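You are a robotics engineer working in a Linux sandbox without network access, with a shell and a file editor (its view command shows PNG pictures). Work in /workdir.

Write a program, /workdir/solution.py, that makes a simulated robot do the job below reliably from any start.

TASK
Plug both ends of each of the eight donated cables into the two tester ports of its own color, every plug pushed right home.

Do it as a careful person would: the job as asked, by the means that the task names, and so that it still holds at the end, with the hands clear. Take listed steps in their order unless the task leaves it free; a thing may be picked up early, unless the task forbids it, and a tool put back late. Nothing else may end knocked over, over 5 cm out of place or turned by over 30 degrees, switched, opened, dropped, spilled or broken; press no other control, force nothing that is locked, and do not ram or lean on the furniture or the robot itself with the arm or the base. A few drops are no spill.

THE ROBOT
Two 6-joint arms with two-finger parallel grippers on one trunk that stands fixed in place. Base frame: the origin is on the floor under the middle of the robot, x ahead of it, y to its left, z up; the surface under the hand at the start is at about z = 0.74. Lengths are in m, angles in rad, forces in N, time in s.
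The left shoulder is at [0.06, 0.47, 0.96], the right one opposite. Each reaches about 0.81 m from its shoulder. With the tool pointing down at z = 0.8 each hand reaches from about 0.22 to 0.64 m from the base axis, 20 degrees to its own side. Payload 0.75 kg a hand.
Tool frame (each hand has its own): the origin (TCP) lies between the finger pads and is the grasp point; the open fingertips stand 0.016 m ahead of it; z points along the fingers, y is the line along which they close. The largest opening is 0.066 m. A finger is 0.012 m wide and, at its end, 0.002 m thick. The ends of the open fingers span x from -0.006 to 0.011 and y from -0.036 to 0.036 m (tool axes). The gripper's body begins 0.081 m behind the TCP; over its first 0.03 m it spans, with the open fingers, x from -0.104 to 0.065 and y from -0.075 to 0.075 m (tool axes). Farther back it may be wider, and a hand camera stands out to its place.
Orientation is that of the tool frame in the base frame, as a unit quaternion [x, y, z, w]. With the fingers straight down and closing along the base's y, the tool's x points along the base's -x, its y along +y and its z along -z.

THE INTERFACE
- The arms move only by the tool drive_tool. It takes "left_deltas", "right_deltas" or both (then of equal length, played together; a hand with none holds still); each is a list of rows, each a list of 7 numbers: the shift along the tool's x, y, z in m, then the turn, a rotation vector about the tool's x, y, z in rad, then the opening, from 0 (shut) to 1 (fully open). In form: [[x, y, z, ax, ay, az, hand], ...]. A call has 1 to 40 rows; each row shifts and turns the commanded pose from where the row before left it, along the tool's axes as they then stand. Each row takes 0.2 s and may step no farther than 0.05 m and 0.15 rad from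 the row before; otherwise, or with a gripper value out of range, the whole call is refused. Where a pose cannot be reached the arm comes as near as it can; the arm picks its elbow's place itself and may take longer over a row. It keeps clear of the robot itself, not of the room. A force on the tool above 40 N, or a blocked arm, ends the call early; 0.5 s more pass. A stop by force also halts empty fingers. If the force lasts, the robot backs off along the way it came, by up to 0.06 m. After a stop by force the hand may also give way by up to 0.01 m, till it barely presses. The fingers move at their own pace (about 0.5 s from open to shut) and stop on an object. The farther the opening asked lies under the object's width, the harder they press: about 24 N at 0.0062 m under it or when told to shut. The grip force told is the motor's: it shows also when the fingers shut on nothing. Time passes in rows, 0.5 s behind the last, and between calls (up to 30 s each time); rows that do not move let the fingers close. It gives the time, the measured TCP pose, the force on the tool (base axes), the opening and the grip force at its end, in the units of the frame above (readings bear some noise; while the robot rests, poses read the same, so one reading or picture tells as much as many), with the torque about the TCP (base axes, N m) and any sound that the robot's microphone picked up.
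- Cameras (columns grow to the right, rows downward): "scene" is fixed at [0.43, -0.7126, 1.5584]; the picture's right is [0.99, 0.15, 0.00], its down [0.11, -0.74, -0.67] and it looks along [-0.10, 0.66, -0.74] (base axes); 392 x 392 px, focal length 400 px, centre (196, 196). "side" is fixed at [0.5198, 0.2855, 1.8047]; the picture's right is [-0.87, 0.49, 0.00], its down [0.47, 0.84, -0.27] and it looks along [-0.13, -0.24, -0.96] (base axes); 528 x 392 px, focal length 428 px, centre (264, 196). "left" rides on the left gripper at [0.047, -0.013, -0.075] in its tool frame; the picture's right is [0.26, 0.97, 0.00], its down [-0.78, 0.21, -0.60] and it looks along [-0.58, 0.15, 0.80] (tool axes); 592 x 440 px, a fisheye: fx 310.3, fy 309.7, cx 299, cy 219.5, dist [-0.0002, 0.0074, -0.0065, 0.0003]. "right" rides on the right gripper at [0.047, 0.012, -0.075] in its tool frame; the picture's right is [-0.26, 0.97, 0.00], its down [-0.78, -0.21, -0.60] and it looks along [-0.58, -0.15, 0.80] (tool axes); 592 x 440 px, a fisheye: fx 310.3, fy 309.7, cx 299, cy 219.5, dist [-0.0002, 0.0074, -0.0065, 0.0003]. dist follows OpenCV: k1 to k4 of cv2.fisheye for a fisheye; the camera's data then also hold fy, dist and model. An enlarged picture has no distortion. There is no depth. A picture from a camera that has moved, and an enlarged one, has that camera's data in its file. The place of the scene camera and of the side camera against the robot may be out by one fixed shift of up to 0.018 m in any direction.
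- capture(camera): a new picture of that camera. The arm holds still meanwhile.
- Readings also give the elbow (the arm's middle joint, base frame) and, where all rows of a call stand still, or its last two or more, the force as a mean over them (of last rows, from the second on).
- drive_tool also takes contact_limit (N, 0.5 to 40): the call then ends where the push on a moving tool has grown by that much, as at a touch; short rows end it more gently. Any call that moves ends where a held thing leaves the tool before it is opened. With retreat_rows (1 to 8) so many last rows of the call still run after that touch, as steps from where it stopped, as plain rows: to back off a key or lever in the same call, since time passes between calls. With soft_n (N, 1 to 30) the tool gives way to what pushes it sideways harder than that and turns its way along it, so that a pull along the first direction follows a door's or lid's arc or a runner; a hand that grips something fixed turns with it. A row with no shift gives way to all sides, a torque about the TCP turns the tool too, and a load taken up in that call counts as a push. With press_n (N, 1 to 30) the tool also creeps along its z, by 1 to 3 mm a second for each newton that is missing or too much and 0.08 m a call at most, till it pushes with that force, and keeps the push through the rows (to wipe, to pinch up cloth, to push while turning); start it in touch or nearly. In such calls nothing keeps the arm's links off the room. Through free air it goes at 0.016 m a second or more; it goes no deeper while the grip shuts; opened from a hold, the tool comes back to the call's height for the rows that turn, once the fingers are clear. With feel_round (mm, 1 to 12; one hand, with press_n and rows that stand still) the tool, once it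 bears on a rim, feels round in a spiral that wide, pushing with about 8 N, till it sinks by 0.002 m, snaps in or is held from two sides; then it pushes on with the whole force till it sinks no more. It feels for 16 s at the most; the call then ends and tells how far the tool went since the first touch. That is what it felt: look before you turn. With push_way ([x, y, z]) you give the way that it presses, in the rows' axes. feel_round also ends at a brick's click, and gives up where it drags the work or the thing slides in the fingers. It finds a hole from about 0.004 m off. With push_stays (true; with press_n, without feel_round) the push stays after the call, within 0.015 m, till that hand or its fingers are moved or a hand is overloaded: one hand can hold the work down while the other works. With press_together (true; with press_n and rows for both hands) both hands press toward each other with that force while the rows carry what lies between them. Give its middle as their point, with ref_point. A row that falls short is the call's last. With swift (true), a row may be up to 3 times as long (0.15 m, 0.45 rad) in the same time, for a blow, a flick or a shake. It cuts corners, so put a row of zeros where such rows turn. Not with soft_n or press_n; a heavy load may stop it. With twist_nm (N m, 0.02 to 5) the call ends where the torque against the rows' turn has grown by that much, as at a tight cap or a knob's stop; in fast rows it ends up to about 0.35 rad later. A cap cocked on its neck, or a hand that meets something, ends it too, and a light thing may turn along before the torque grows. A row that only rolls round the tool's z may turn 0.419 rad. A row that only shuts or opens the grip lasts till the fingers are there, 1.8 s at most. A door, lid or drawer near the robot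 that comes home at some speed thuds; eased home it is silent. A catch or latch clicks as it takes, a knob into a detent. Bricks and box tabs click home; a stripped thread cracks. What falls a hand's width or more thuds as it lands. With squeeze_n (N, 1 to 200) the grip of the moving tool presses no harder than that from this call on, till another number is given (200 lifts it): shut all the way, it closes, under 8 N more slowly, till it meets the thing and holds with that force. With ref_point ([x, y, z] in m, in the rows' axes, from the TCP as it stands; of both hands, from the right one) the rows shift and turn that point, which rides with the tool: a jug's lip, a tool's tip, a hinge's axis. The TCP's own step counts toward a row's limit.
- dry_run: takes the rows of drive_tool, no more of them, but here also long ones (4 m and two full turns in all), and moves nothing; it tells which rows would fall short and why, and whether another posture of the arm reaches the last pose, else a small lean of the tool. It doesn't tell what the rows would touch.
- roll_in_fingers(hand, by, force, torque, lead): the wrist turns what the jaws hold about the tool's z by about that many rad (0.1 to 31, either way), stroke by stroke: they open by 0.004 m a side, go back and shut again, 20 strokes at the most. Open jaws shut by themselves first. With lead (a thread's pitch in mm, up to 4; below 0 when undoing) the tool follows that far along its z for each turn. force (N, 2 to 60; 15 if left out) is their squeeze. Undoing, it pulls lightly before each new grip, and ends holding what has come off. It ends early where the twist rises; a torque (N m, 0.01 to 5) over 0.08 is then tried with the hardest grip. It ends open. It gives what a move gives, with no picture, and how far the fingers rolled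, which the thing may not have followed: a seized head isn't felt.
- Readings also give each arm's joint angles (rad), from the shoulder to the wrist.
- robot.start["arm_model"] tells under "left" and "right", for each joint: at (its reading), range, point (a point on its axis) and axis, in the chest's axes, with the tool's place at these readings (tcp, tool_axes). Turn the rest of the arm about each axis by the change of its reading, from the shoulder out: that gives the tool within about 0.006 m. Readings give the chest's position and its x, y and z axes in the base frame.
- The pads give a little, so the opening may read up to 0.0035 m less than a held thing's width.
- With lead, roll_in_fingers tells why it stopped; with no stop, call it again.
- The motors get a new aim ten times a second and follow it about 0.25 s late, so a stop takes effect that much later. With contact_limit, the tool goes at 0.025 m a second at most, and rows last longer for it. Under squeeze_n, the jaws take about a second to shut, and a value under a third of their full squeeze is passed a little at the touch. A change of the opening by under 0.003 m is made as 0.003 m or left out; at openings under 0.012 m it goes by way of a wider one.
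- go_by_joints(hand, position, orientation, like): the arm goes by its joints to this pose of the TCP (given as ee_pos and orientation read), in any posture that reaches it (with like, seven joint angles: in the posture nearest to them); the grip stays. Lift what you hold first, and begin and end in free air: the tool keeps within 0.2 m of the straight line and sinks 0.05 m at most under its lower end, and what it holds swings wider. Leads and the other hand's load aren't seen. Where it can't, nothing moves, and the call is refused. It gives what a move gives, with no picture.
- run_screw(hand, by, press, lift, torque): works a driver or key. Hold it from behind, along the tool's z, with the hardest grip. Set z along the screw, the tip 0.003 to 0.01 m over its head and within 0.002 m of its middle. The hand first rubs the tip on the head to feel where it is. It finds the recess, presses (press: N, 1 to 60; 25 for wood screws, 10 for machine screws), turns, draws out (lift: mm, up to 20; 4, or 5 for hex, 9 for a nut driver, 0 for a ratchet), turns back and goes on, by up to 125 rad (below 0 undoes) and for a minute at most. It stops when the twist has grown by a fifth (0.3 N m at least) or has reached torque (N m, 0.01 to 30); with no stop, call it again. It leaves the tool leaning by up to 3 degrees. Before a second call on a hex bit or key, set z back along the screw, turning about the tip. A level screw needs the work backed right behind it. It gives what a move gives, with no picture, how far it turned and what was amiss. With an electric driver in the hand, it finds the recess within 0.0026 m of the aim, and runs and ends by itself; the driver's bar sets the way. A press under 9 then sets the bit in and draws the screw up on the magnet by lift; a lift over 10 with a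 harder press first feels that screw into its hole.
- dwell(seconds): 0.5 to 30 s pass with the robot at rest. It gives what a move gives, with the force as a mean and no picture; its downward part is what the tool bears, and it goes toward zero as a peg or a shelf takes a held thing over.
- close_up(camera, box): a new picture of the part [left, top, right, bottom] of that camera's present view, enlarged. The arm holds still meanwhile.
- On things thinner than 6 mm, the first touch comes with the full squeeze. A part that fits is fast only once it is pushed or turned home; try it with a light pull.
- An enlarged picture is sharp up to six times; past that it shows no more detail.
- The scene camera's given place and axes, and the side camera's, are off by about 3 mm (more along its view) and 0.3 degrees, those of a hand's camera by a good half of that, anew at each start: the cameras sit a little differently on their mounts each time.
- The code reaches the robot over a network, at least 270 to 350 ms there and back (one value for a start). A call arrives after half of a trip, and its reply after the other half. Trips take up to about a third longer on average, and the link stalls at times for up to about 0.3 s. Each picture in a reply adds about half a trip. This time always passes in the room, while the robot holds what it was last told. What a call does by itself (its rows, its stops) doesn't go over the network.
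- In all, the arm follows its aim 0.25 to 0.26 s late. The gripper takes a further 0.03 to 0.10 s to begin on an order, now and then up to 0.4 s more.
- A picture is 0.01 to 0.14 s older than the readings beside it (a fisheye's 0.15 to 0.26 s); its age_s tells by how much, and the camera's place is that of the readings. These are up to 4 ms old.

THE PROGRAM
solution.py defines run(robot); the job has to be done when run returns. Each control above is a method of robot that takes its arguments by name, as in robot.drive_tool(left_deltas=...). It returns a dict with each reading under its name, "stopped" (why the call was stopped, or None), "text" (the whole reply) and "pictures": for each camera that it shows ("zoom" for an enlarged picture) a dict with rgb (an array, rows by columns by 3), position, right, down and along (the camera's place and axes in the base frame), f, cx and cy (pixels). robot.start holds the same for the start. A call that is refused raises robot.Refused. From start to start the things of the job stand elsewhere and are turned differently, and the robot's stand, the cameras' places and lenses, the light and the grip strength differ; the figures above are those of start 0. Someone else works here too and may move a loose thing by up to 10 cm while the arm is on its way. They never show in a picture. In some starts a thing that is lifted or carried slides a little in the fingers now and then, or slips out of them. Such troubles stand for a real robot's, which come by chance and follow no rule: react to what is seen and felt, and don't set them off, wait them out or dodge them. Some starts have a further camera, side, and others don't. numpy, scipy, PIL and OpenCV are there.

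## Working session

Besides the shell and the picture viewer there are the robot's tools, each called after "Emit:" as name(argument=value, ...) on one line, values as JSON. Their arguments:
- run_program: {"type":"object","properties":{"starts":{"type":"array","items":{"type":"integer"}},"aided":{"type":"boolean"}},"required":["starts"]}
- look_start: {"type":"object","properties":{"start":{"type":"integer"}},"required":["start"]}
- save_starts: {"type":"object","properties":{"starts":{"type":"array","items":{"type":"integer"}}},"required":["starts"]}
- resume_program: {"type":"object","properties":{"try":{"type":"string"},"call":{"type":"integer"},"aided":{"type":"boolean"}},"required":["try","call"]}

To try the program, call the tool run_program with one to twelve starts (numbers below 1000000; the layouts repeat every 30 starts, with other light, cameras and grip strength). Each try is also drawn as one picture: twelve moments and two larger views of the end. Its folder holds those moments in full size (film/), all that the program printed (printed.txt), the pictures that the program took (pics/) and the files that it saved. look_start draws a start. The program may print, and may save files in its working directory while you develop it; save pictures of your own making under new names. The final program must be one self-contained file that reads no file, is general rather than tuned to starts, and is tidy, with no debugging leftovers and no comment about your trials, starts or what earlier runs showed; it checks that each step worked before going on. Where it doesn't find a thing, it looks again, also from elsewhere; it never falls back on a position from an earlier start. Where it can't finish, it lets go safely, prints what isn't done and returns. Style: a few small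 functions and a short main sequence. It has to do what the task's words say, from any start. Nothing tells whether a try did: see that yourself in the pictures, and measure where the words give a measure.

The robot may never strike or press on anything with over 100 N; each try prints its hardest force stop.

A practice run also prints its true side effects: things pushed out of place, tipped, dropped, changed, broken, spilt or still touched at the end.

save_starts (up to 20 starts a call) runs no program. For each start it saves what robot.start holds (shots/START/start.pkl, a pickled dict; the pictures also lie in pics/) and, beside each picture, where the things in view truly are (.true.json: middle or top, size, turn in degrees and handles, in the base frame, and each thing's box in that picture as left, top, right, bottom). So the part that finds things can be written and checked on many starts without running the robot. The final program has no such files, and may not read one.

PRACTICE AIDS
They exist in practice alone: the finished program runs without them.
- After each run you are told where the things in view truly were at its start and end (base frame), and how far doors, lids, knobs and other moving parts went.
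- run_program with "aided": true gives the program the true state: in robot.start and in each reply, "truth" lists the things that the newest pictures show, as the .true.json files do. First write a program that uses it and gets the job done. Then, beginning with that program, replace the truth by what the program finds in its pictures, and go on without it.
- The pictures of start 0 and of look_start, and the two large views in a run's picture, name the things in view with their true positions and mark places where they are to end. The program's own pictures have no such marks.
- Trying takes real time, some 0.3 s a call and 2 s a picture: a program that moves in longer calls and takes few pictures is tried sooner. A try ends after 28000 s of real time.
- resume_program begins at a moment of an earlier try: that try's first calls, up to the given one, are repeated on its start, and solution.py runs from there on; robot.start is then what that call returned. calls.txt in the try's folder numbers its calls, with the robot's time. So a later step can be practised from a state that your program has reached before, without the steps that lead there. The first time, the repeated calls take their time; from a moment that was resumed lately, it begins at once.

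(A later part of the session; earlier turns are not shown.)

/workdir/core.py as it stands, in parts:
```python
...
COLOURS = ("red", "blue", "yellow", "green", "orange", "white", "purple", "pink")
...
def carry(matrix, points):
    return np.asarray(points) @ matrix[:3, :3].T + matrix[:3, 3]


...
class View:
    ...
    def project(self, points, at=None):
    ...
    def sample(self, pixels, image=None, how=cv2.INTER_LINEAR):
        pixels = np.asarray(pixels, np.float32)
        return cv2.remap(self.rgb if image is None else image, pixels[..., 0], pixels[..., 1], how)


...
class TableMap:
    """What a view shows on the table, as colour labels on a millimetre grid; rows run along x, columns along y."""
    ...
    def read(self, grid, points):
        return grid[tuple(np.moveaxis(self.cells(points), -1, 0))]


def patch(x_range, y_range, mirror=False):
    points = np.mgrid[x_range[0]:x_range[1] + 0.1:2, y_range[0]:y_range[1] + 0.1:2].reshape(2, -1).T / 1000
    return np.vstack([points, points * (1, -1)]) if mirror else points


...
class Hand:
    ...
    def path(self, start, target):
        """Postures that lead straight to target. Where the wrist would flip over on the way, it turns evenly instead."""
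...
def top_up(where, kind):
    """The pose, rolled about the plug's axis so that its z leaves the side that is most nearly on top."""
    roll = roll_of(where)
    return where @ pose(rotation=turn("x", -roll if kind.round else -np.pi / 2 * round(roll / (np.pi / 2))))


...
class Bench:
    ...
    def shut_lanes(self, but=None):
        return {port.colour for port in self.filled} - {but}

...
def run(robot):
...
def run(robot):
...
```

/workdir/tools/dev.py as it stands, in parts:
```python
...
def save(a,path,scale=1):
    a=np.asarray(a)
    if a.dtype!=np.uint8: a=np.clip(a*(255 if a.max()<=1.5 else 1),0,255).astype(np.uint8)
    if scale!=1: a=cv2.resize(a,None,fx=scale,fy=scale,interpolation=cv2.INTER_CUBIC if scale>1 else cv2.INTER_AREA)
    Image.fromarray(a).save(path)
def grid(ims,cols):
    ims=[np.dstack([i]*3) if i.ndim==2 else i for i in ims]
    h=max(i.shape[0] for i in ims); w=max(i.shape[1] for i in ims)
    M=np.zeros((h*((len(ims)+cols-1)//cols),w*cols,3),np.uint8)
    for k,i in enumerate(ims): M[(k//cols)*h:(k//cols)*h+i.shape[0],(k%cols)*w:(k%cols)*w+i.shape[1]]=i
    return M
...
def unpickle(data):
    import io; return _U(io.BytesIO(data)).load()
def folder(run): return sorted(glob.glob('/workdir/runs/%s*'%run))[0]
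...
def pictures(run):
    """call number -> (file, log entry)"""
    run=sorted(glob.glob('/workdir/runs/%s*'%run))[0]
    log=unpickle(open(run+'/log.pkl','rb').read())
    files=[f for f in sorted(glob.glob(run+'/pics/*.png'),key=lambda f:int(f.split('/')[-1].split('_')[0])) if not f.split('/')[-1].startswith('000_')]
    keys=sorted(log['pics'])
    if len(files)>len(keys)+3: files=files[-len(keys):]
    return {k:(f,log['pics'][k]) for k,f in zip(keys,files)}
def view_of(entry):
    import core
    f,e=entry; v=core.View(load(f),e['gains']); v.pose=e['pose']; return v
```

View /workdir/v/a.png

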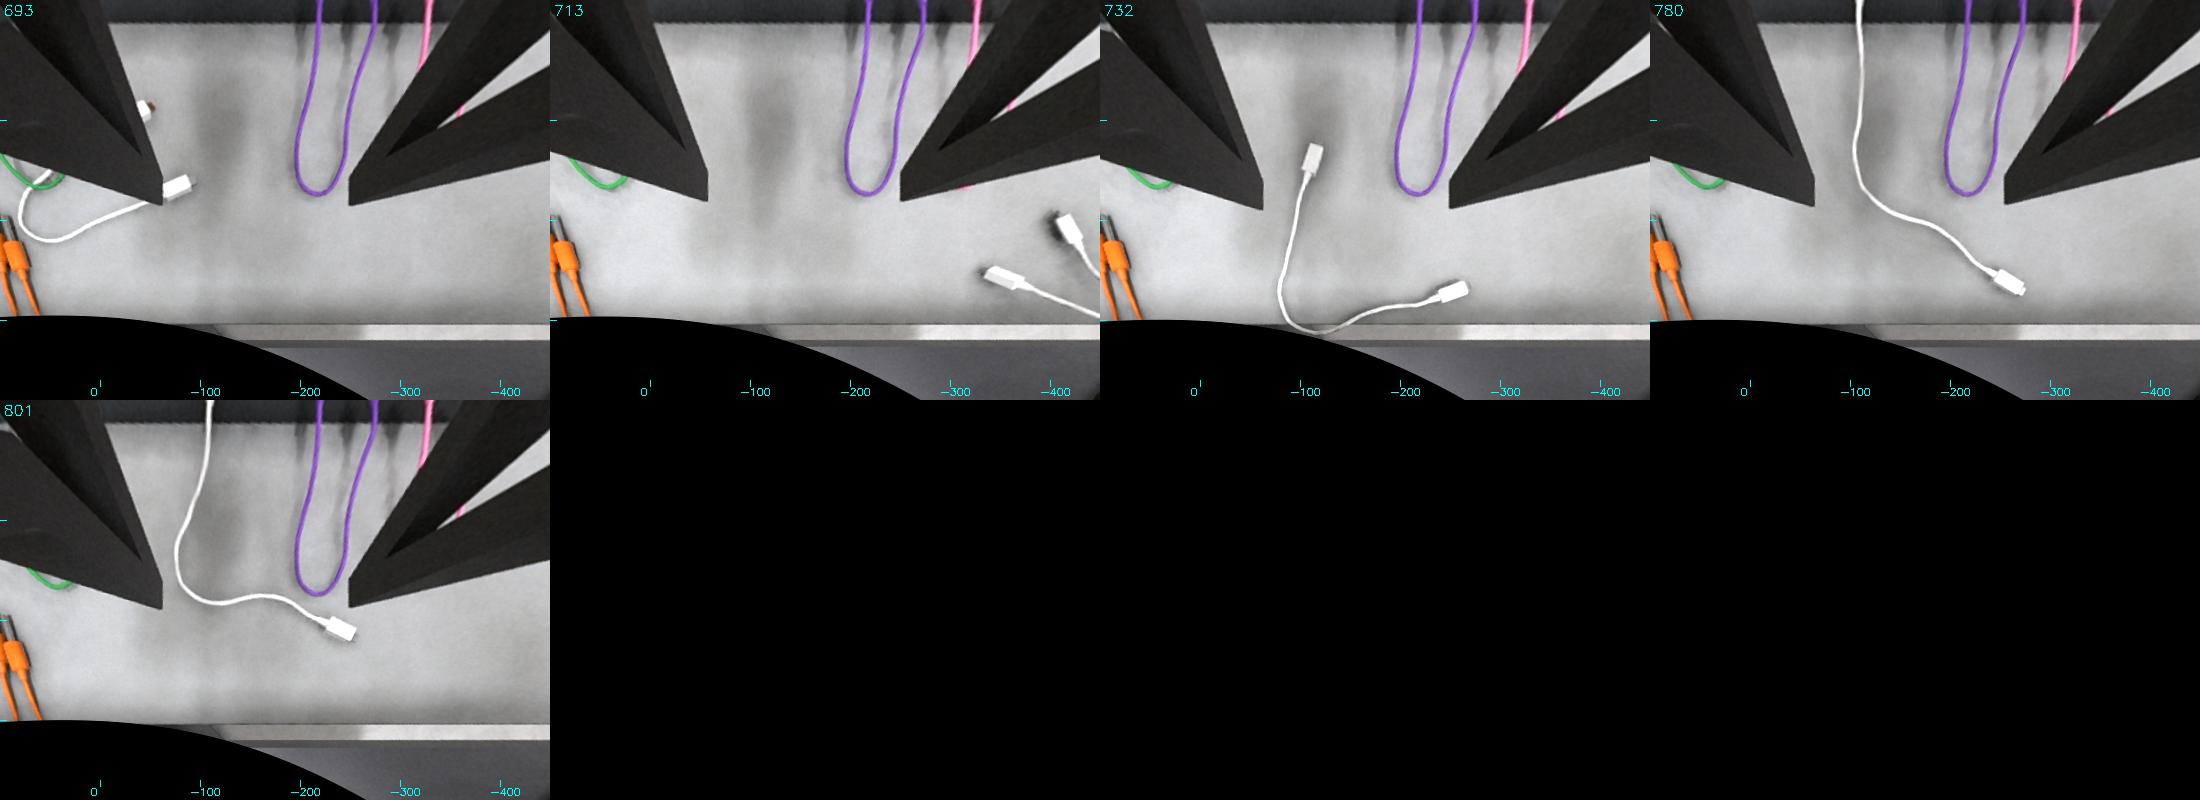

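```bash
cd /workdir && grep -n -v 'fits\|push\|near\|measure\|at grip\|  port' runs/033_start104/printed.txt | cut -c1-220 | sed -n 1,120p
```

```text
1:red t=37 call 22 real 34
2: survey 2 red(-120 247 -22) red(-143 208 -22) blu(-167 300 -29) blu(-149 342 -29) yel(-47 222 -15) yel(-64 181 -15)
3: clear blue
5:  inspect network [-168.3  300.5    6.9    0.     0.   -29.4] share 0.94
6:  to [-215.  310.    0.] left tilt 0 skew 0
8:  width 14.0 of 15.0 along -2.0 gaps [12. 12.]
9:red t=71 call 39 real 62
10: survey 2 red(-120 247 -22) red(-143 208 -22) blu(-199 301 -29) blu(-158 345 -29) yel(-46 222 -15) yel(-63 180 -22)
11: clear blue
13:  inspect network [-158.1  344.4    6.9   -0.     0.   -30.7] share 0.94
14:  to [-215.  360.    0.] left tilt 0 skew 0
16:  width 14.0 of 15.0 along -2.0 gaps [12. 12.]
17:red t=99 call 54 real 85
18: survey 2 red(-122 248 -22) red(-141 207 -22) blu(-201 298 -15) blu(-210 364 0) yel(-47 222 -15) yel(-63 183 -15)
20:  inspect USB-A [-122.4  249.2    5.4    0.     0.   -19.9] share 0.94
21:  insert Port(colour=0, side=1) left effort 26 tilt 20 roll 0
23:  width 16.0 of 17.0 along -2.0 gaps [12. 12.]
28:red t=155 call 91 real 144
29: survey 2 red(-143 208 -22) blu(-210 364 0) blu(-201 298 -7) yel(-46 222 -15)
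31:  inspect USB-C [-143.3  208.7    5.1    0.    -0.   -20. ] share 0.94
32:  insert Port(colour=0, side=-1) left effort 26 tilt 25 roll 0
34:  width 12.8 of 14.0 along -5.0 gaps [12.   7.5]
39:red t=213 call 128 real 210
42:blue t=214 call 131 real 213
43: survey 2 blu(-193 308 0) blu(-211 362 -7) yel(-46 222 -15) yel(-67 181 -15) ora(-81 74 -7) ora(-92 30 -7)
44: wait for yellow
45:yellow t=221 call 135 real 219
46: survey 2 blu(-193 305 -7) yel(-67 181 -15) yel(-47 222 -15) gre(-68 -21 -7) gre(-69 -63 0) ora(-92 31 -7) ora(-81 75 -7)
47: spread
49:  inspect small jack [-50.6 223.4   6.1   0.   -0.  -17.4] share 0.91
50:  to [-125.  220.    0.] left tilt 14 skew 0
52:  width 11.2 of 12.2 along -2.0 gaps [12. 12.]
53:yellow t=250 call 150 real 245
54: survey 2 blu(-193 305 -7) yel(-89 174 7) yel(-119 228 7) gre(-70 -21 -7) gre(-69 -64 0) ora(-92 30 -7) ora(-81 75 0)
56:  inspect small jack [-92.  175.1   6.1   0.   -0.    7.2] share 0.90
57:  insert Port(colour=2, side=-1) left effort 32 tilt 45 roll -12
59:  width 11.2 of 12.2 along -2.0 gaps [12. 12.]
65:yellow t=320 call 196 real 328
66: survey 2 blu(-193 305 -7) yel(-114 225 52) gre(-69 -21 -7) ora(-92 30 0) ora(-87 73 7)
68:  inspect small jack [-117.4  222.3    6.1   -0.    -0.    53. ] share 0.91
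69:  insert Port(colour=2, side=1) left effort 29 tilt 45 roll 0
71:  width 11.2 of 12.2 along -2.0 gaps [12. 12.]
77:yellow t=400 call 245 real 423
80:blue t=403 call 248 real 427
81: survey 2 blu(-190 308 0) blu(-209 368 7)
83:  inspect network [-193.6  308.7    6.9   -0.     0.    -2.6] share 0.94
84:  insert Port(colour=1, side=-1) left effort 29 tilt 20 roll 0
86:  width 14.0 of 15.0 along -2.0 gaps [12. 12.]
91:blue t=467 call 288 real 501
92: survey 2 blu(-192 352 97)
94:  inspect network [-191.4  346.2    6.9   -0.     0.    95.2] share 0.95
95:  insert Port(colour=1, side=1) left effort 27 tilt 25 roll 0
97:  width 14.0 of 15.0 along -2.0 gaps [12. 12.]
104:blue t=553 call 339 real 593
107:pink t=555 call 342 real 596
108: survey 2 whi(-74 -107 -15) pur(-105 -317 7) pur(-106 -271 7) pin(-42 -215 0) pin(-36 -260 0)
109: clear purple
111:  inspect barrel [-108.8 -270.7    6.4    0.    -0.     9. ] share 0.91
112:  to [-215. -270.    0.] right tilt 7 skew 0
114:  width 11.6 of 12.8 along -8.0 gaps [ 6. 12.]
115:pink t=585 call 358 real 621
116: survey 2 pur(-157 -320 29) pur(-209 -264 37) pin(-36 -260 0) pin(-42 -214 0)
117: clear purple
119:  inspect barrel [-159.1 -321.1    6.4    0.    -0.    27.1] share 0.92
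120:  to [-215. -320.    0.] right tilt -10 skew 0
122:  width 11.6 of 12.8 along -2.0 gaps [12. 12.]
123:pink t=608 call 372 real 642
124: survey 2 whi(-71 -108 -15) pur(-211 -318 0) pur(-209 -261 15) pin(-43 -215 0) pin(-35 -260 0)
126:  inspect barrel [ -40.1 -259.6    6.4    0.    -0.    -1.6] share 0.91
127:  insert Port(colour=7, side=-1) right effort 26 tilt 14 roll 0
129:  width 11.6 of 12.8 along -2.0 gaps [12. 12.]
134:pink t=662 call 410 real 699
137:  askew [-4.9  0.1  0.   0.   0.  -0.1] [5.1 0.1 0. ] share 0.28
138:  press width 5.6 tilt 10 [-0.2 -0.5  0.5  0.1  0.1 -0.1]
140:pink t=698 call 434 real 730
141: survey 2 whi(-71 -108 -15) pur(-212 -318 0) pur(-208 -260 15) pin(-36 -221 29)
143:  inspect USB-A [ -38.6 -223.     5.4   -0.     0.    28.6] share 0.94
144:  to [-125. -280.    0.] right tilt 14 skew 22
146:  width 16.0 of 17.0 along -2.0 gaps [12. 12.]
147:pink t=728 call 450 real 762
148: survey 2 whi(-73 -107 -15) pur(-212 -318 0) pur(-209 -261 15) pin(-99 -246 52)
150:  inspect USB-A [-100.9 -246.7    5.4    0.     0.    51.9] share 0.94
151:  insert Port(colour=7, side=1) right effort 26 tilt 14 roll 0
153:  width 16.0 of 17.0 along -2.0 gaps [12. 12.]
159:pink t=791 call 492 real 829
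162:purple t=793 call 495 real 832
163: survey 2 gre(-68 -61 7) whi(-51 -155 -15) pur(-208 -261 15) pur(-211 -318 0)
165:  inspect barrel [-211.5 -261.2    6.4    0.    -0.    16.3] share 0.93
166:  to [-145. -200.    0.] right tilt -10 skew 0
168:  width 11.6 of 12.8 along -2.0 gaps [12. 12.]
169:purple t=821 call 510 real 856
170: survey 2 gre(-71 -61 7) whi(-51 -155 -15) pur(-199 -322 -37) pur(-143 -200 0)
172:  inspect barrel [-144.1 -200.     6.4   -0.    -0.     0.2] share 0.92
173:  insert Port(colour=6, side=1) right effort 26 tilt 20 roll 0
175:  width 11.6 of 12.8 along -2.0 gaps [12. 12.]
180:purple t=883 call 552 real 929
181: survey 2 gre(-68 -61 7) whi(-50 -155 -15) pur(-192 -326 -89)
183:  inspect barrel [-192.7 -324.     6.4    0.    -0.   -91.9] share 0.91
184:  insert Port(colour=6, side=-1) right effort 26 tilt 14 roll 0
186:  width 11.6 of 12.8 along -2.0 gaps [12. 12.]
193:purple t=960 call 599 real 1023
196:green t=962 call 602 real 1026
197: survey 2 gre(-68 -20 0) gre(-68 -64 0) ora(-93 30 0) ora(-86 75 7) whi(-52 -118 -22)
198: clear orange
200:  inspect large jack [-93.4  74.3   7.4   0.    0.    5.5] share 0.88
201:  to [-215.   80.    0.] right tilt 14 skew 0
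203:  width 13.6 of 14.7 along 1.0 gaps [ 4.5 12. ]
205:   missed by 38 617 
206:  recover the arm fell short
207:   missed by 13 621 
208:green t=1000 call 621 real 1082
209:   missed by 10 622 
212: survey 2 gre(-68 -63 0) gre(-67 -20 0) ora(-92 30 0) ora(-131 172 45) whi(-52 -118 -22)
213: clear orange
215:  inspect large jack [-95.6  32.    7.4  -0.   -0.   -0.1] share 0.93
216:  to [-215.   30.    0.] right tilt 14 skew 0
218:  width 13.6 of 14.7 along 1.0 gaps [ 6.5 12. ]
219:green t=1030 call 640 real 1116
220: survey 2 gre(-68 -62 7) gre(-68 -20 0) ora(-211 27 -15) ora(-178 130 7) whi(-54 -117 -22)
222:  inspect video [-70.  -19.3   5.9  -0.   -0.    0. ] share 0.95
```

```bash
cd /workdir && python3 tools/maps.py 033_start104 200-660 -150 350 4 1.0
```

```text
13
```

View /workdir/v/a.png

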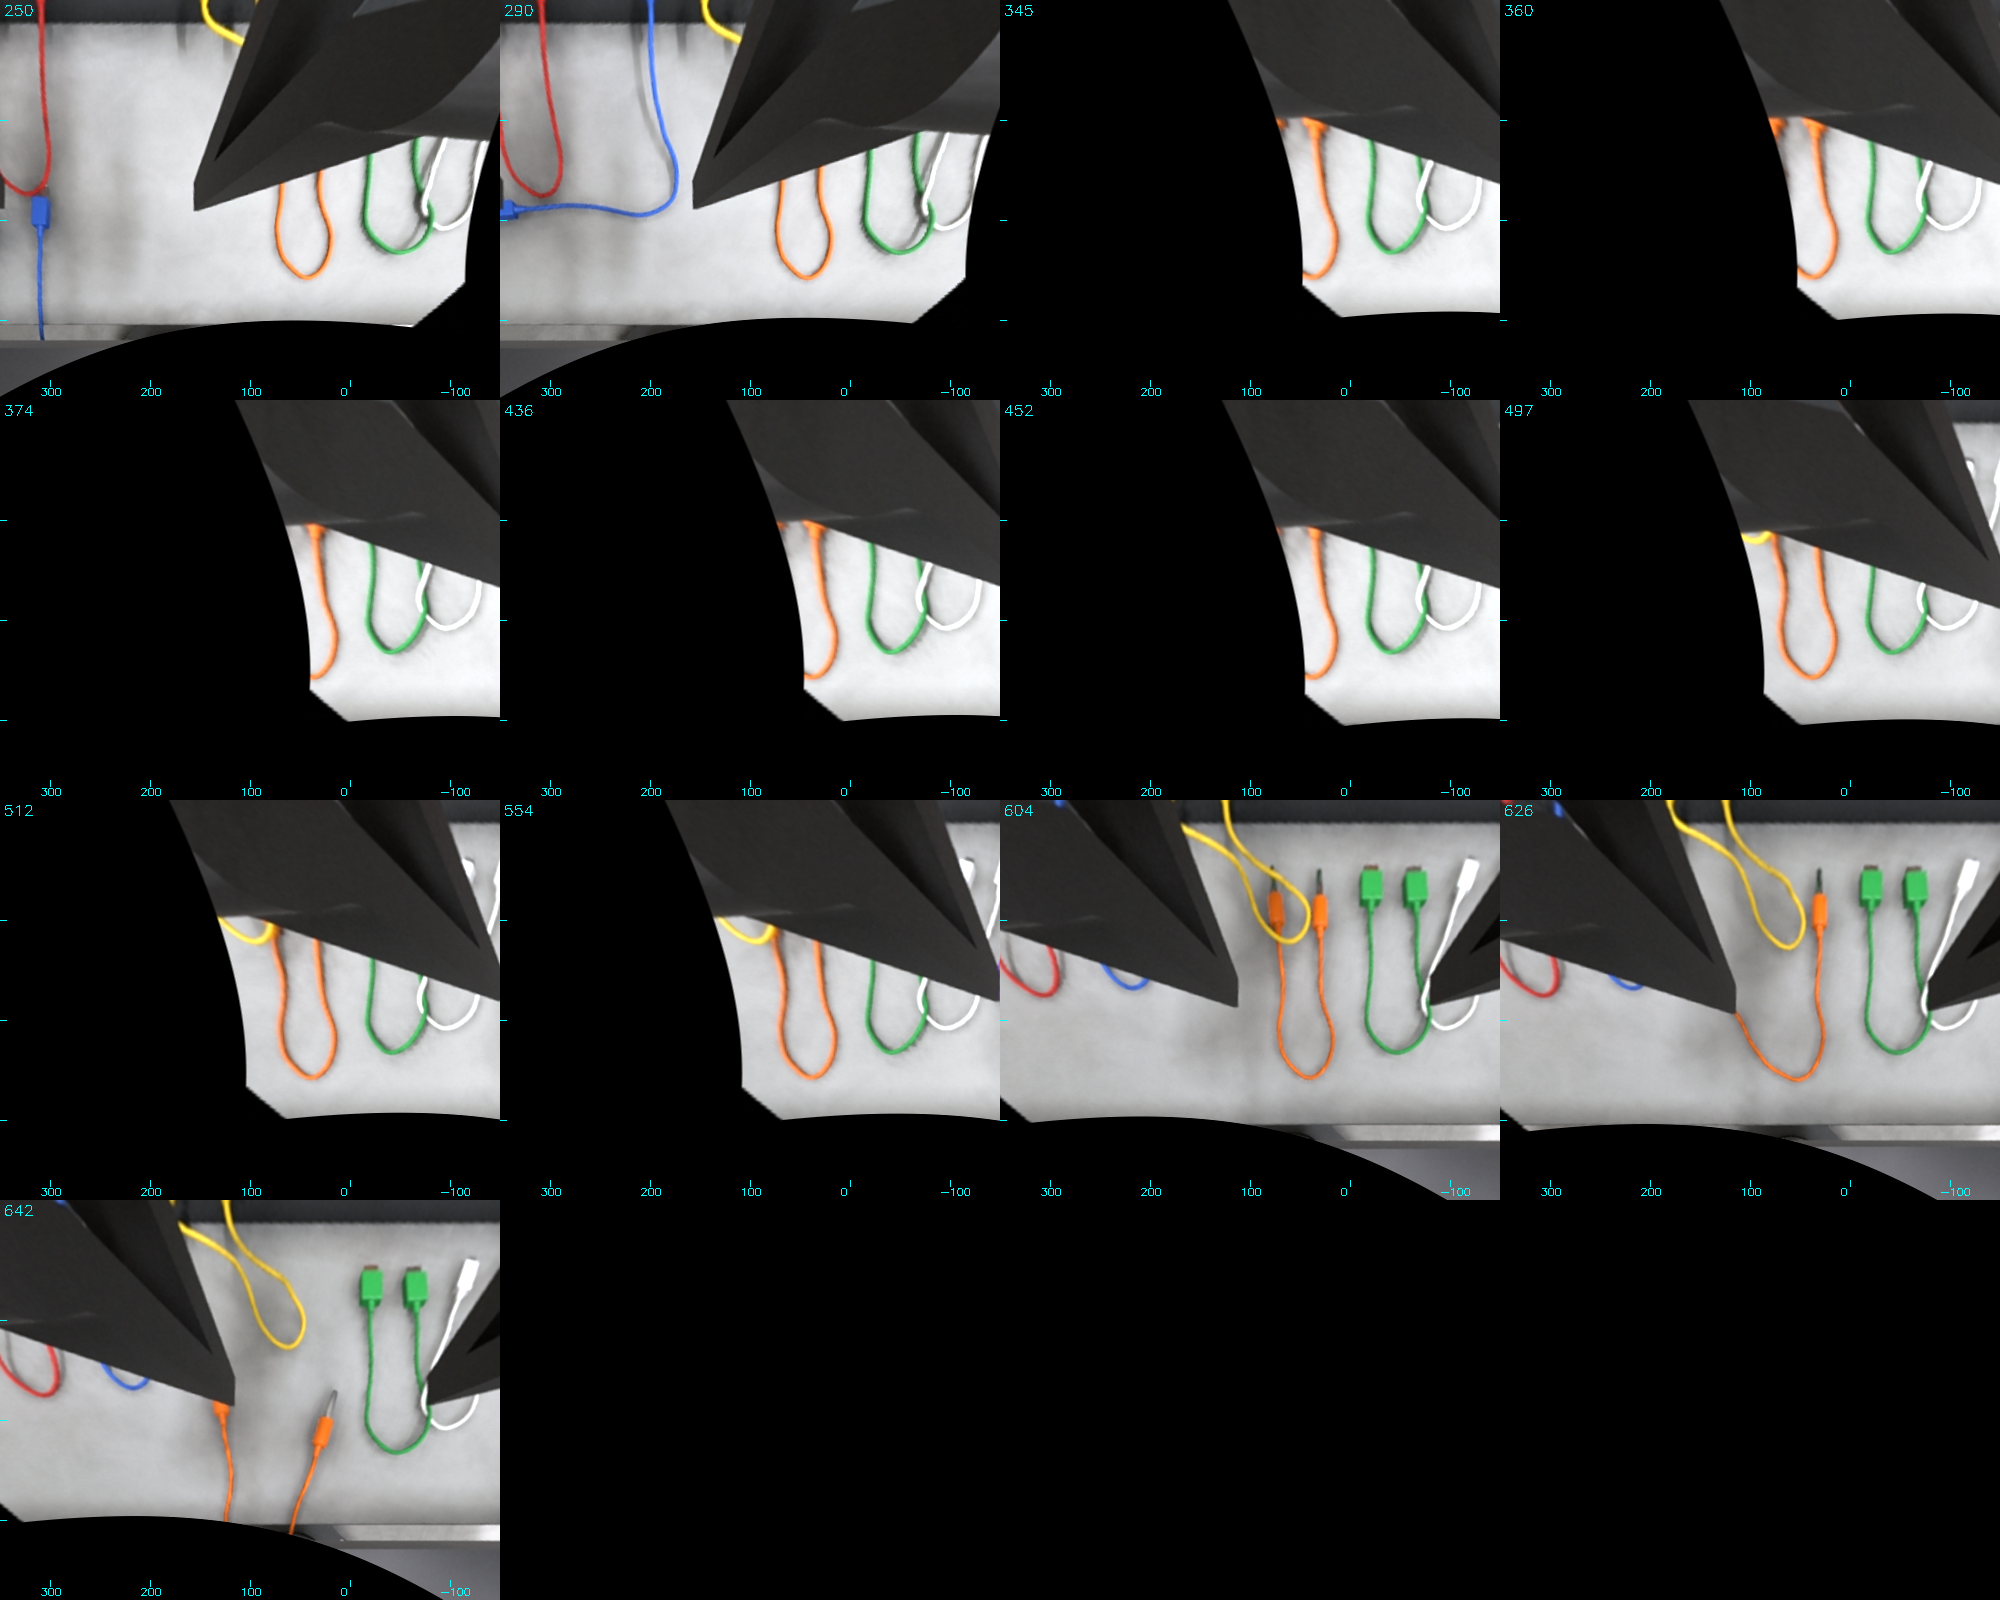

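```bash
cd /workdir && cat tools/dev.py; cat src/c_spot.py; sed -n 1,60p src/c_plug.py; cat tools/t_gap2.py
```

```text
import json, numpy as np, cv2, glob, pickle
from PIL import Image
np.set_printoptions(precision=4,suppress=True,linewidth=170)
def load(path):
    path=path.replace('.png','')
    d=json.load(open(path+'.json')); d={k:(np.array(v) if isinstance(v,list) else v) for k,v in d.items()}
    d['rgb']=np.array(Image.open(path+'.png').convert('RGB')); return d
def save(a,path,scale=1):
    a=np.asarray(a)
    if a.dtype!=np.uint8: a=np.clip(a*(255 if a.max()<=1.5 else 1),0,255).astype(np.uint8)
    if scale!=1: a=cv2.resize(a,None,fx=scale,fy=scale,interpolation=cv2.INTER_CUBIC if scale>1 else cv2.INTER_AREA)
    Image.fromarray(a).save(path)
def grid(ims,cols):
    ims=[np.dstack([i]*3) if i.ndim==2 else i for i in ims]
    h=max(i.shape[0] for i in ims); w=max(i.shape[1] for i in ims)
    M=np.zeros((h*((len(ims)+cols-1)//cols),w*cols,3),np.uint8)
    for k,i in enumerate(ims): M[(k//cols)*h:(k//cols)*h+i.shape[0],(k%cols)*w:(k%cols)*w+i.shape[1]]=i
    return M
class _U(pickle.Unpickler):
    def find_class(self, module, name):
        return super().find_class('core' if module.startswith('core') else module, name)
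def unpickle(data):
    import io; return _U(io.BytesIO(data)).load()
def folder(run): return sorted(glob.glob('/workdir/runs/%s*'%run))[0]
def log_of(run): return unpickle(open(folder(run)+'/log.pkl','rb').read())
def pictures(run):
    """call number -> (file, log entry)"""
    run=sorted(glob.glob('/workdir/runs/%s*'%run))[0]
    log=unpickle(open(run+'/log.pkl','rb').read())
    files=[f for f in sorted(glob.glob(run+'/pics/*.png'),key=lambda f:int(f.split('/')[-1].split('_')[0])) if not f.split('/')[-1].startswith('000_')]
    keys=sorted(log['pics'])
    if len(files)>len(keys)+3: files=files[-len(keys):]
    return {k:(f,log['pics'][k]) for k,f in zip(keys,files)}
def view_of(entry):
    import core
    f,e=entry; v=core.View(load(f),e['gains']); v.pose=e['pose']; return v


# ---------------------------------------------------------------- the table from above

class TableMap:
    """What a view shows on the table, as colour labels on a millimetre grid; rows run along x, columns along y."""

    ORIGIN, SHAPE = np.array([-0.42, -0.56]), (460, 1120)

    def __init__(self, view):
        x, y = np.indices(self.SHAPE) * 0.001 + self.ORIGIN[:, None, None]
        pixels = view.project(np.dstack([x, y, np.full(self.SHAPE, 0.006)]))
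        rgb = view.sample(pixels)
        self.labels = classify(rgb)
        self.seen = view.inside(pixels) & ((x < -0.006) | (abs(y) > FACE_HALF_LENGTH + 0.01))
        light = cv2.GaussianBlur(rgb.min(2), (0, 0), 0.7)
        plain = ndimage.binary_erosion((self.labels == GREY) & self.seen, iterations=2)
        unshaded = cv2.morphologyEx(np.where(plain, light, 1), cv2.MORPH_CLOSE, np.ones((9, 9)))
        table = cv2.morphologyEx(unshaded, cv2.MORPH_OPEN, np.ones((41, 41)))
        self.labels[(self.labels == GREY) & (light > 1.13 * table + 0.01)] = WHITE
        chroma = np.ptp(rgb, axis=2)
        self.labels[(self.labels == PINK) & (chroma < 0.5 * cv2.dilate(chroma, np.ones((5, 5))))] = GREY
        self.labels[~self.seen] = DARK
        self.things = self.labels < DARK

    def cells(self, points):
        return np.clip(np.rint((points[..., :2] - self.ORIGIN) * 1000), 0, np.array(self.SHAPE) - 1).astype(int)

    def erase(self, view, points):
        """Takes the hull of these points, as the view shows it, out of things."""
        corners = self.cells(view.hit(view.project(points), 0.006))[:, ::-1].astype(np.int32)
        mask = cv2.fillConvexPoly(np.zeros(self.SHAPE, np.uint8), cv2.convexHull(corners), 1)
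        self.things &= ~ndimage.binary_dilation(mask, iterations=2)

    def read(self, grid, points):
        return grid[tuple(np.moveaxis(self.cells(points), -1, 0))]


def patch(x_range, y_range, mirror=False):
    points = np.mgrid[x_range[0]:x_range[1] + 0.1:2, y_range[0]:y_range[1] + 0.1:2].reshape(2, -1).T / 1000
    return np.vstack([points, points * (1, -1)]) if mirror else points


def spot_plugs(table, colour):
    """Rough poses of this colour's plugs, each with its score, best first."""
    gaps = ndimage.label(table.labels != colour)[0]
    mine = ((gaps == 0) | (np.bincount(gaps.ravel()) < 400)[gaps]).astype(np.float32)
    bulk = cv2.GaussianBlur(mine, (0, 0), 4)
    evidence = cv2.GaussianBlur(np.maximum(mine, 0.3 * (table.labels < DARK), dtype=np.float32), (0, 0), 0.8)
    half = 500 * max(kind.width for kind in PORT_KINDS[colour])
    core = 500 * min(kind.width for kind in PORT_KINDS[colour]) // 1 - 1
    parts = ((patch((-11, 11), (-core, core)), 1), (patch((-11, 11), (half + 2, half + 4), True), -0.5),
             (patch((-24, -16), (-1, 1)), 0.3), (patch((-26, -19), (6, 8), True), -0.3),
             (patch((16, 20), (-4, 4)), -0.4))
    points = np.vstack([part for part, _ in parts])
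    weights = np.hstack([np.full(len(part), weight / len(part)) for part, weight in parts])
    yaws, shifts = np.radians(np.arange(-180, 180, 7.5)), np.mgrid[-9:10:1.5, -9:10:1.5].reshape(2, -1).T / 1000
    turned = np.array([points @ turn("z", yaw)[:2, :2].T for yaw in yaws])
    peaks = np.argwhere((bulk > 0.5) & (bulk == cv2.dilate(bulk, np.ones((11, 11)))))
    lumpy = bulk - cv2.GaussianBlur(mine, (0, 0), 14)
    found = []
    for peak in peaks[np.argsort(-lumpy[tuple(peaks.T)])][:10] * 0.001 + table.ORIGIN:
        score = table.read(evidence, peak + shifts[:, None, None] + turned) @ weights - 0.15 * np.maximum(abs(yaws) - 1.9, 0)
        shift, yaw = np.unravel_index(score.argmax(), score.shape)
        found.append((score.max(), pose([*(peak + shifts[shift]), 0.006], turn("z", yaws[yaw]))))
    kept = []
    for score, where in sorted(found, key=lambda item: -item[0]):
        if score > 0.7 and where[0, 3] > TABLE_EDGE and all(distance(where, other) > 0.012 for _, other in kept):
            kept.append((score, where))
    return kept


# ---------------------------------------------------------------- plugs

Kind = namedtuple("Kind", "name round width height tip")
USB_A = Kind("USB-A", False, 0.017, 0.0109, 0.009)
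USB_C = Kind("USB-C", False, 0.014, 0.0102, 0.006)
NETWORK = Kind("network", False, 0.015, 0.0138, 0.013)
VIDEO = Kind("video", False, 0.021, 0.0118, 0.009)
SMALL_JACK = Kind("small jack", True, 0.0122, 0.0122, 0.014)
LARGE_JACK = Kind("large jack", True, 0.0147, 0.0147, 0.030)
BARREL = Kind("barrel", True, 0.0128, 0.0128, 0.010)
PORT_KINDS = ((USB_A, USB_C), (NETWORK,) * 2, (SMALL_JACK,) * 2, (VIDEO,) * 2,
              (LARGE_JACK,) * 2, (USB_C,) * 2, (BARREL,) * 2, (USB_A, BARREL))
HALF_BODY, SLEEVE_LENGTH, CORNER = 0.014, 0.012, 0.0019


def ring(x, radius, count=32):
    angles = np.arange(count) * 2 * np.pi / count
    return np.c_[np.full(count, x), radius * np.cos(angles), radius * np.sin(angles)]


def body_points(kind):
    """Points whose hull is the plug's body; the origin is its middle, x points to the tip."""
    core = np.array([HALF_BODY, kind.width / 2, kind.height / 2]) - CORNER
    if kind.round:
        front = [ring(core[0] + CORNER * np.sin(a), core[1] + CORNER * np.cos(a)) for a in np.linspace(0, np.pi / 2, 4)]
        return np.vstack(front + [ring(-0.0123, kind.width / 2), ring(-HALF_BODY, core[1])])
    eighth = unit(np.array([(i, j, 4 - i - j) for i in range(5) for j in range(5 - i)], float))
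    signs = np.array([(i, j, k) for i in (-1, 1) for j in (-1, 1) for k in (-1, 1)])
    return ((core + CORNER * eighth)[None] * signs[:, None]).reshape(-1, 3)


SLEEVE = np.vstack([ring(-HALF_BODY, 0.0044, 12), ring(-HALF_BODY - SLEEVE_LENGTH, 0.0028, 12)])


def outline(view, kind, where, count=120):
    """Evenly spaced points of the body's silhouette: in the plug's frame, in the picture, and their outward normals."""
    points = body_points(kind)
    pixels = view.project(carry(where, points))
    hull = cv2.convexHull(pixels.astype(np.float32), returnPoints=False)[:, 0]
    hull = np.r_[hull, hull[0]]
    sides = np.diff(pixels[hull], axis=0)
    run = np.r_[0, np.cumsum(np.linalg.norm(sides, axis=1))]
    at = (np.arange(count) + 0.5) * run[-1] / count
    points = np.transpose([np.interp(at, run, axis) for axis in points[hull].T])
    normals = unit(sides[np.searchsorted(run, at) - 1][:, ::-1] * (1, -1))
    pixels = view.project(carry(where, points))
    normals *= np.sign(np.sum(normals * (pixels - pixels.mean(0)), axis=1))[:, None]
    sleeve = cv2.convexHull(view.project(carry(where, SLEEVE)).astype(np.float32))
    free = np.array([cv2.pointPolygonTest(sleeve, (float(u), float(v)), True) < -0.008 * run[-1] for u, v in pixels])
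    keep = free & view.inside(pixels, 3)
    return points[keep], pixels[keep], normals[keep]


def colour_signal(rgb, colour):
    """How strongly each pixel shows the given cable colour."""
    if colour == WHITE:
        return 2 * rgb.min(-1) - rgb.max(-1)
    pure = cv2.cvtColor(np.float32([[[HUES[colour], 1, 1]]]), cv2.COLOR_HSV2RGB)[0, 0]
"""usage: t_gap2.py run:call ... ; call = a look of inspect"""
import sys; sys.path[:0]=['/workdir','/workdir/tools']
from dev import *
from core import *
ims=[]
for a in sys.argv[1:]:
    run,c=a.split(':'); P=pictures(run); c=int(c)
    z=min(k for k in P if k>=c and 'draw' in P[k][1]); l=max(k for k in P if k<z)
    v=view_of(P[l]); kind,where,_=P[z][1]['draw'][0]
    t=TableMap(v)
    for part in (body_points(kind),SLEEVE): t.erase(v,carry(where,part))
    plug=Plug(1,kind,top_up(where,kind))
    print(a,l,z,[(al,np.round(1000*finger_gaps(t,plug,al))) for al in (0.001,-0.002,-0.008,ON_SLEEVE)],plan_grip(t,plug))
    x,y=np.meshgrid(np.arange(40,-50,-.25)/1000,np.arange(45,-45,-.25)/1000,indexing='ij'); pts=carry(where,np.dstack([x,y,0*x]))
    im=(np.clip(v.sample(v.project(pts)),0,1)*255).astype(np.uint8); th=t.read(t.things,pts)
    ims+=[im,(th*255).astype(np.uint8)]
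    zz=np.array(Image.open(P[z][0]).convert('RGB')); ims.append(cv2.resize(zz,(360,360)))
save(grid(ims,6),'v/a.png')
```

```bash
cd /workdir && nproc && cat > tools/t_fence.py <<'E'
import sys; sys.path[:0]=['/workdir','/workdir/tools']
from dev import *
from core import *
import zlib, os
from multiprocessing import Pool
cv2.setNumThreads(1)
def one(run):
    out=[]
    try: P=pictures(run)
    except Exception as e: return out
    F=folder(run); states=sorted(int(f.split('_')[-1][:-2]) for f in glob.glob(F+'/state_*.z'))
    keys=sorted(P); n=0
    for l,z in zip(keys,keys[1:]):
        e=P[z][1]
        if e['kind']=='look_at' and abs(e['args'][1]-0.036)<1e-6 and 'draw' in e and P[l][1]['kind']=='look':
            kind,where,_=e['draw'][0]; where=top_up(where,kind)
            s=max(k for k in states if k<=l)
            b=unpickle(zlib.decompress(open(F+'/state_%d.z'%s,'rb').read()))
            v=view_of(P[l]); t=TableMap(v); n+=1
            own=np.bincount(t.read(t.labels,carry(where,np.c_[patch((-10,10),(-3,3)),np.zeros(44)])),minlength=10)[:8].argmax()
            shut=list(b.shut_lanes(own))
            xs=np.arange(0.006,-0.06,-0.001)
            pts=np.dstack([*np.meshgrid(xs,np.linspace(-0.008,0.008,17),indexing='ij'),np.zeros((len(xs),17))])
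            lab=t.read(t.labels,carry(where,pts)); m=np.isin(lab,shut)
            if m.sum()>10:
                x,y=np.meshgrid(np.arange(50,-90,-.5)/1000,np.arange(50,-50,-.5)/1000,indexing='ij'); q=carry(where,np.dstack([x,y,0*x]))
                im=(np.clip(v.sample(v.project(q)),0,1)*255).astype(np.uint8)
                cols=m.any(0).mean(); rear=xs[m.any(1)].min()
                cv2.putText(im,'%s:%d'%(run.replace('_start','/'),l),(2,12),0,0.4,(0,255,255),1); cv2.putText(im,'%d %.2f %d'%(m.sum(),cols,1000*rear),(2,26),0,0.4,(0,255,255),1)
                out.append((run,l,COLOURS[own],m.sum(),cols,rear,im))
    print(run,n,len(out),flush=True)
    return out
runs=[os.path.basename(f) for p in sys.argv[1:] for f in sorted(glob.glob('/workdir/runs/%s_*'%p))]
R=sum(Pool(4).map(one,runs,1),[])
for r in R: print(r[:6])
save(grid([r[6] for r in R],9),'v/a.png')
E
ls runs | cut -c1-3 | uniq -c | tail -12; OMP_NUM_THREADS=1 timeout 570 python3 tools/t_fence.py 031 032 033 2>&1 | tail -90
```

```text
2
      1 022
      1 023
      1 024
      4 025
      4 026
     12 027
      1 028
      1 029
     12 030
     12 031
     12 032
     12 033
031_start47 21 0
031_start50 22 1
031_start46 25 1
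031_start48 27 2
031_start53 26 0
031_start55 24 2
031_start74 33 1
031_start66 42 3
031_start81 21 1
031_start84 27 1
031_start86 25 2
031_start87 26 0
032_start58 23 3
032_start38 29 2
032_start59 26 2
032_start60 23 1
032_start61 24 2
032_start62 26 1
032_start64 22 0
032_start63 36 0
032_start70 25 2
032_start69 41 0
032_start71 29 1
033_start104 32 1
033_start116 22 2
032_start96 46 13
033_start117 26 0
033_start126 31 0
033_start134 27 1
033_start146 23 2
033_start63 24 0
033_start69 28 1
033_start93 24 0
033_start72 31 1
033_start96 33 3
033_start99 24 0
('031_start46', 771, 'orange', np.int64(103), np.float64(0.8235294117647058), np.float64(-0.032))
('031_start48', 97, 'red', np.int64(98), np.float64(0.29411764705882354), np.float64(-0.053000000000000005))
('031_start48', 282, 'blue', np.int64(12), np.float64(0.058823529411764705), np.float64(-0.034))
('031_start50', 763, 'orange', np.int64(25), np.float64(0.17647058823529413), np.float64(-0.055))
('031_start55', 147, 'blue', np.int64(38), np.float64(0.5882352941176471), np.float64(-0.020999999999999998))
('031_start55', 188, 'blue', np.int64(107), np.float64(0.35294117647058826), np.float64(-0.057))
('031_start66', 855, 'red', np.int64(265), np.float64(0.9411764705882353), np.float64(-0.052000000000000005))
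('031_start66', 1022, 'orange', np.int64(50), np.float64(0.6470588235294118), np.float64(-0.054))
('031_start66', 1140, 'red', np.int64(101), np.float64(1.0), np.float64(-0.043000000000000003))
('031_start74', 562, 'orange', np.int64(154), np.float64(1.0), np.float64(-0.028000000000000004))
('031_start81', 420, 'purple', np.int64(46), np.float64(0.7647058823529411), np.float64(-0.029000000000000005))
('031_start84', 212, 'blue', np.int64(113), np.float64(0.35294117647058826), np.float64(-0.041))
('031_start86', 645, 'purple', np.int64(79), np.float64(0.5294117647058824), np.float64(-0.055))
('031_start86', 763, 'green', np.int64(40), np.float64(0.6470588235294118), np.float64(-0.045000000000000005))
('032_start38', 507, 'purple', np.int64(139), np.float64(0.7647058823529411), np.float64(-0.036000000000000004))
('032_start38', 528, 'purple', np.int64(138), np.float64(0.7647058823529411), np.float64(-0.036000000000000004))
('032_start58', 178, 'blue', np.int64(67), np.float64(0.29411764705882354), np.float64(-0.044000000000000004))
('032_start58', 506, 'purple', np.int64(51), np.float64(0.7647058823529411), np.float64(-0.029000000000000005))
('032_start58', 564, 'purple', np.int64(106), np.float64(1.0), np.float64(-0.031))
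('032_start59', 140, 'blue', np.int64(39), np.float64(0.5882352941176471), np.float64(-0.020999999999999998))
('032_start59', 181, 'blue', np.int64(110), np.float64(0.35294117647058826), np.float64(-0.056))
('032_start60', 293, 'blue', np.int64(17), np.float64(0.11764705882352941), np.float64(-0.043000000000000003))
('032_start61', 142, 'blue', np.int64(35), np.float64(0.5294117647058824), np.float64(-0.020000000000000004))
('032_start61', 182, 'blue', np.int64(43), np.float64(0.23529411764705882), np.float64(-0.055))
('032_start62', 806, 'orange', np.int64(58), np.float64(0.35294117647058826), np.float64(-0.054))
('032_start70', 295, 'blue', np.int64(113), np.float64(0.4117647058823529), np.float64(-0.057))
('032_start70', 411, 'red', np.int64(51), np.float64(0.35294117647058826), np.float64(-0.045000000000000005))
('032_start71', 198, 'blue', np.int64(120), np.float64(0.4117647058823529), np.float64(-0.046000000000000006))
('032_start96', 728, 'white', np.int64(37), np.float64(0.4117647058823529), np.float64(-0.056))
('032_start96', 995, 'orange', np.int64(138), np.float64(0.6470588235294118), np.float64(-0.023))
('032_start96', 1005, 'white', np.int64(175), np.float64(1.0), np.float64(-0.056))
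('032_start96', 1015, 'orange', np.int64(222), np.float64(0.5882352941176471), np.float64(-0.048))
('032_start96', 1018, 'orange', np.int64(241), np.float64(0.6470588235294118), np.float64(-0.05))
('032_start96', 1028, 'orange', np.int64(224), np.float64(0.6470588235294118), np.float64(-0.048))
('032_start96', 1031, 'orange', np.int64(269), np.float64(0.6470588235294118), np.float64(-0.051000000000000004))
('032_start96', 1064, 'orange', np.int64(235), np.float64(0.6470588235294118), np.float64(-0.048))
('032_start96', 1074, 'orange', np.int64(224), np.float64(0.6470588235294118), np.float64(-0.048))
('032_start96', 1084, 'orange', np.int64(236), np.float64(0.6470588235294118), np.float64(-0.048))
('032_start96', 1087, 'orange', np.int64(242), np.float64(0.5882352941176471), np.float64(-0.05))
('032_start96', 1097, 'orange', np.int64(235), np.float64(0.6470588235294118), np.float64(-0.048))
('032_start96', 1100, 'orange', np.int64(250), np.float64(0.6470588235294118), np.float64(-0.05))
('033_start104', 608, 'orange', np.int64(144), np.float64(1.0), np.float64(-0.031))
('033_start116', 652, 'purple', np.int64(106), np.float64(0.47058823529411764), np.float64(-0.059000000000000004))
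('033_start116', 841, 'orange', np.int64(42), np.float64(0.29411764705882354), np.float64(-0.057))
('033_start134', 559, 'orange', np.int64(154), np.float64(1.0), np.float64(-0.028000000000000004))
('033_start146', 660, 'purple', np.int64(93), np.float64(0.5294117647058824), np.float64(-0.056))
('033_start146', 779, 'green', np.int64(17), np.float64(0.23529411764705882), np.float64(-0.037000000000000005))
('033_start69', 1038, 'orange', np.int64(48), np.float64(0.23529411764705882), np.float64(-0.054))
('033_start72', 138, 'blue', np.int64(52), np.float64(0.29411764705882354), np.float64(-0.011000000000000001))
('033_start96', 952, 'orange', np.int64(30), np.float64(0.17647058823529413), np.float64(-0.007000000000000001))
('033_start96', 967, 'orange', np.int64(16), np.float64(0.35294117647058826), np.float64(0.003))
('033_start96', 974, 'orange', np.int64(168), np.float64(1.0), np.float64(-0.032))
```

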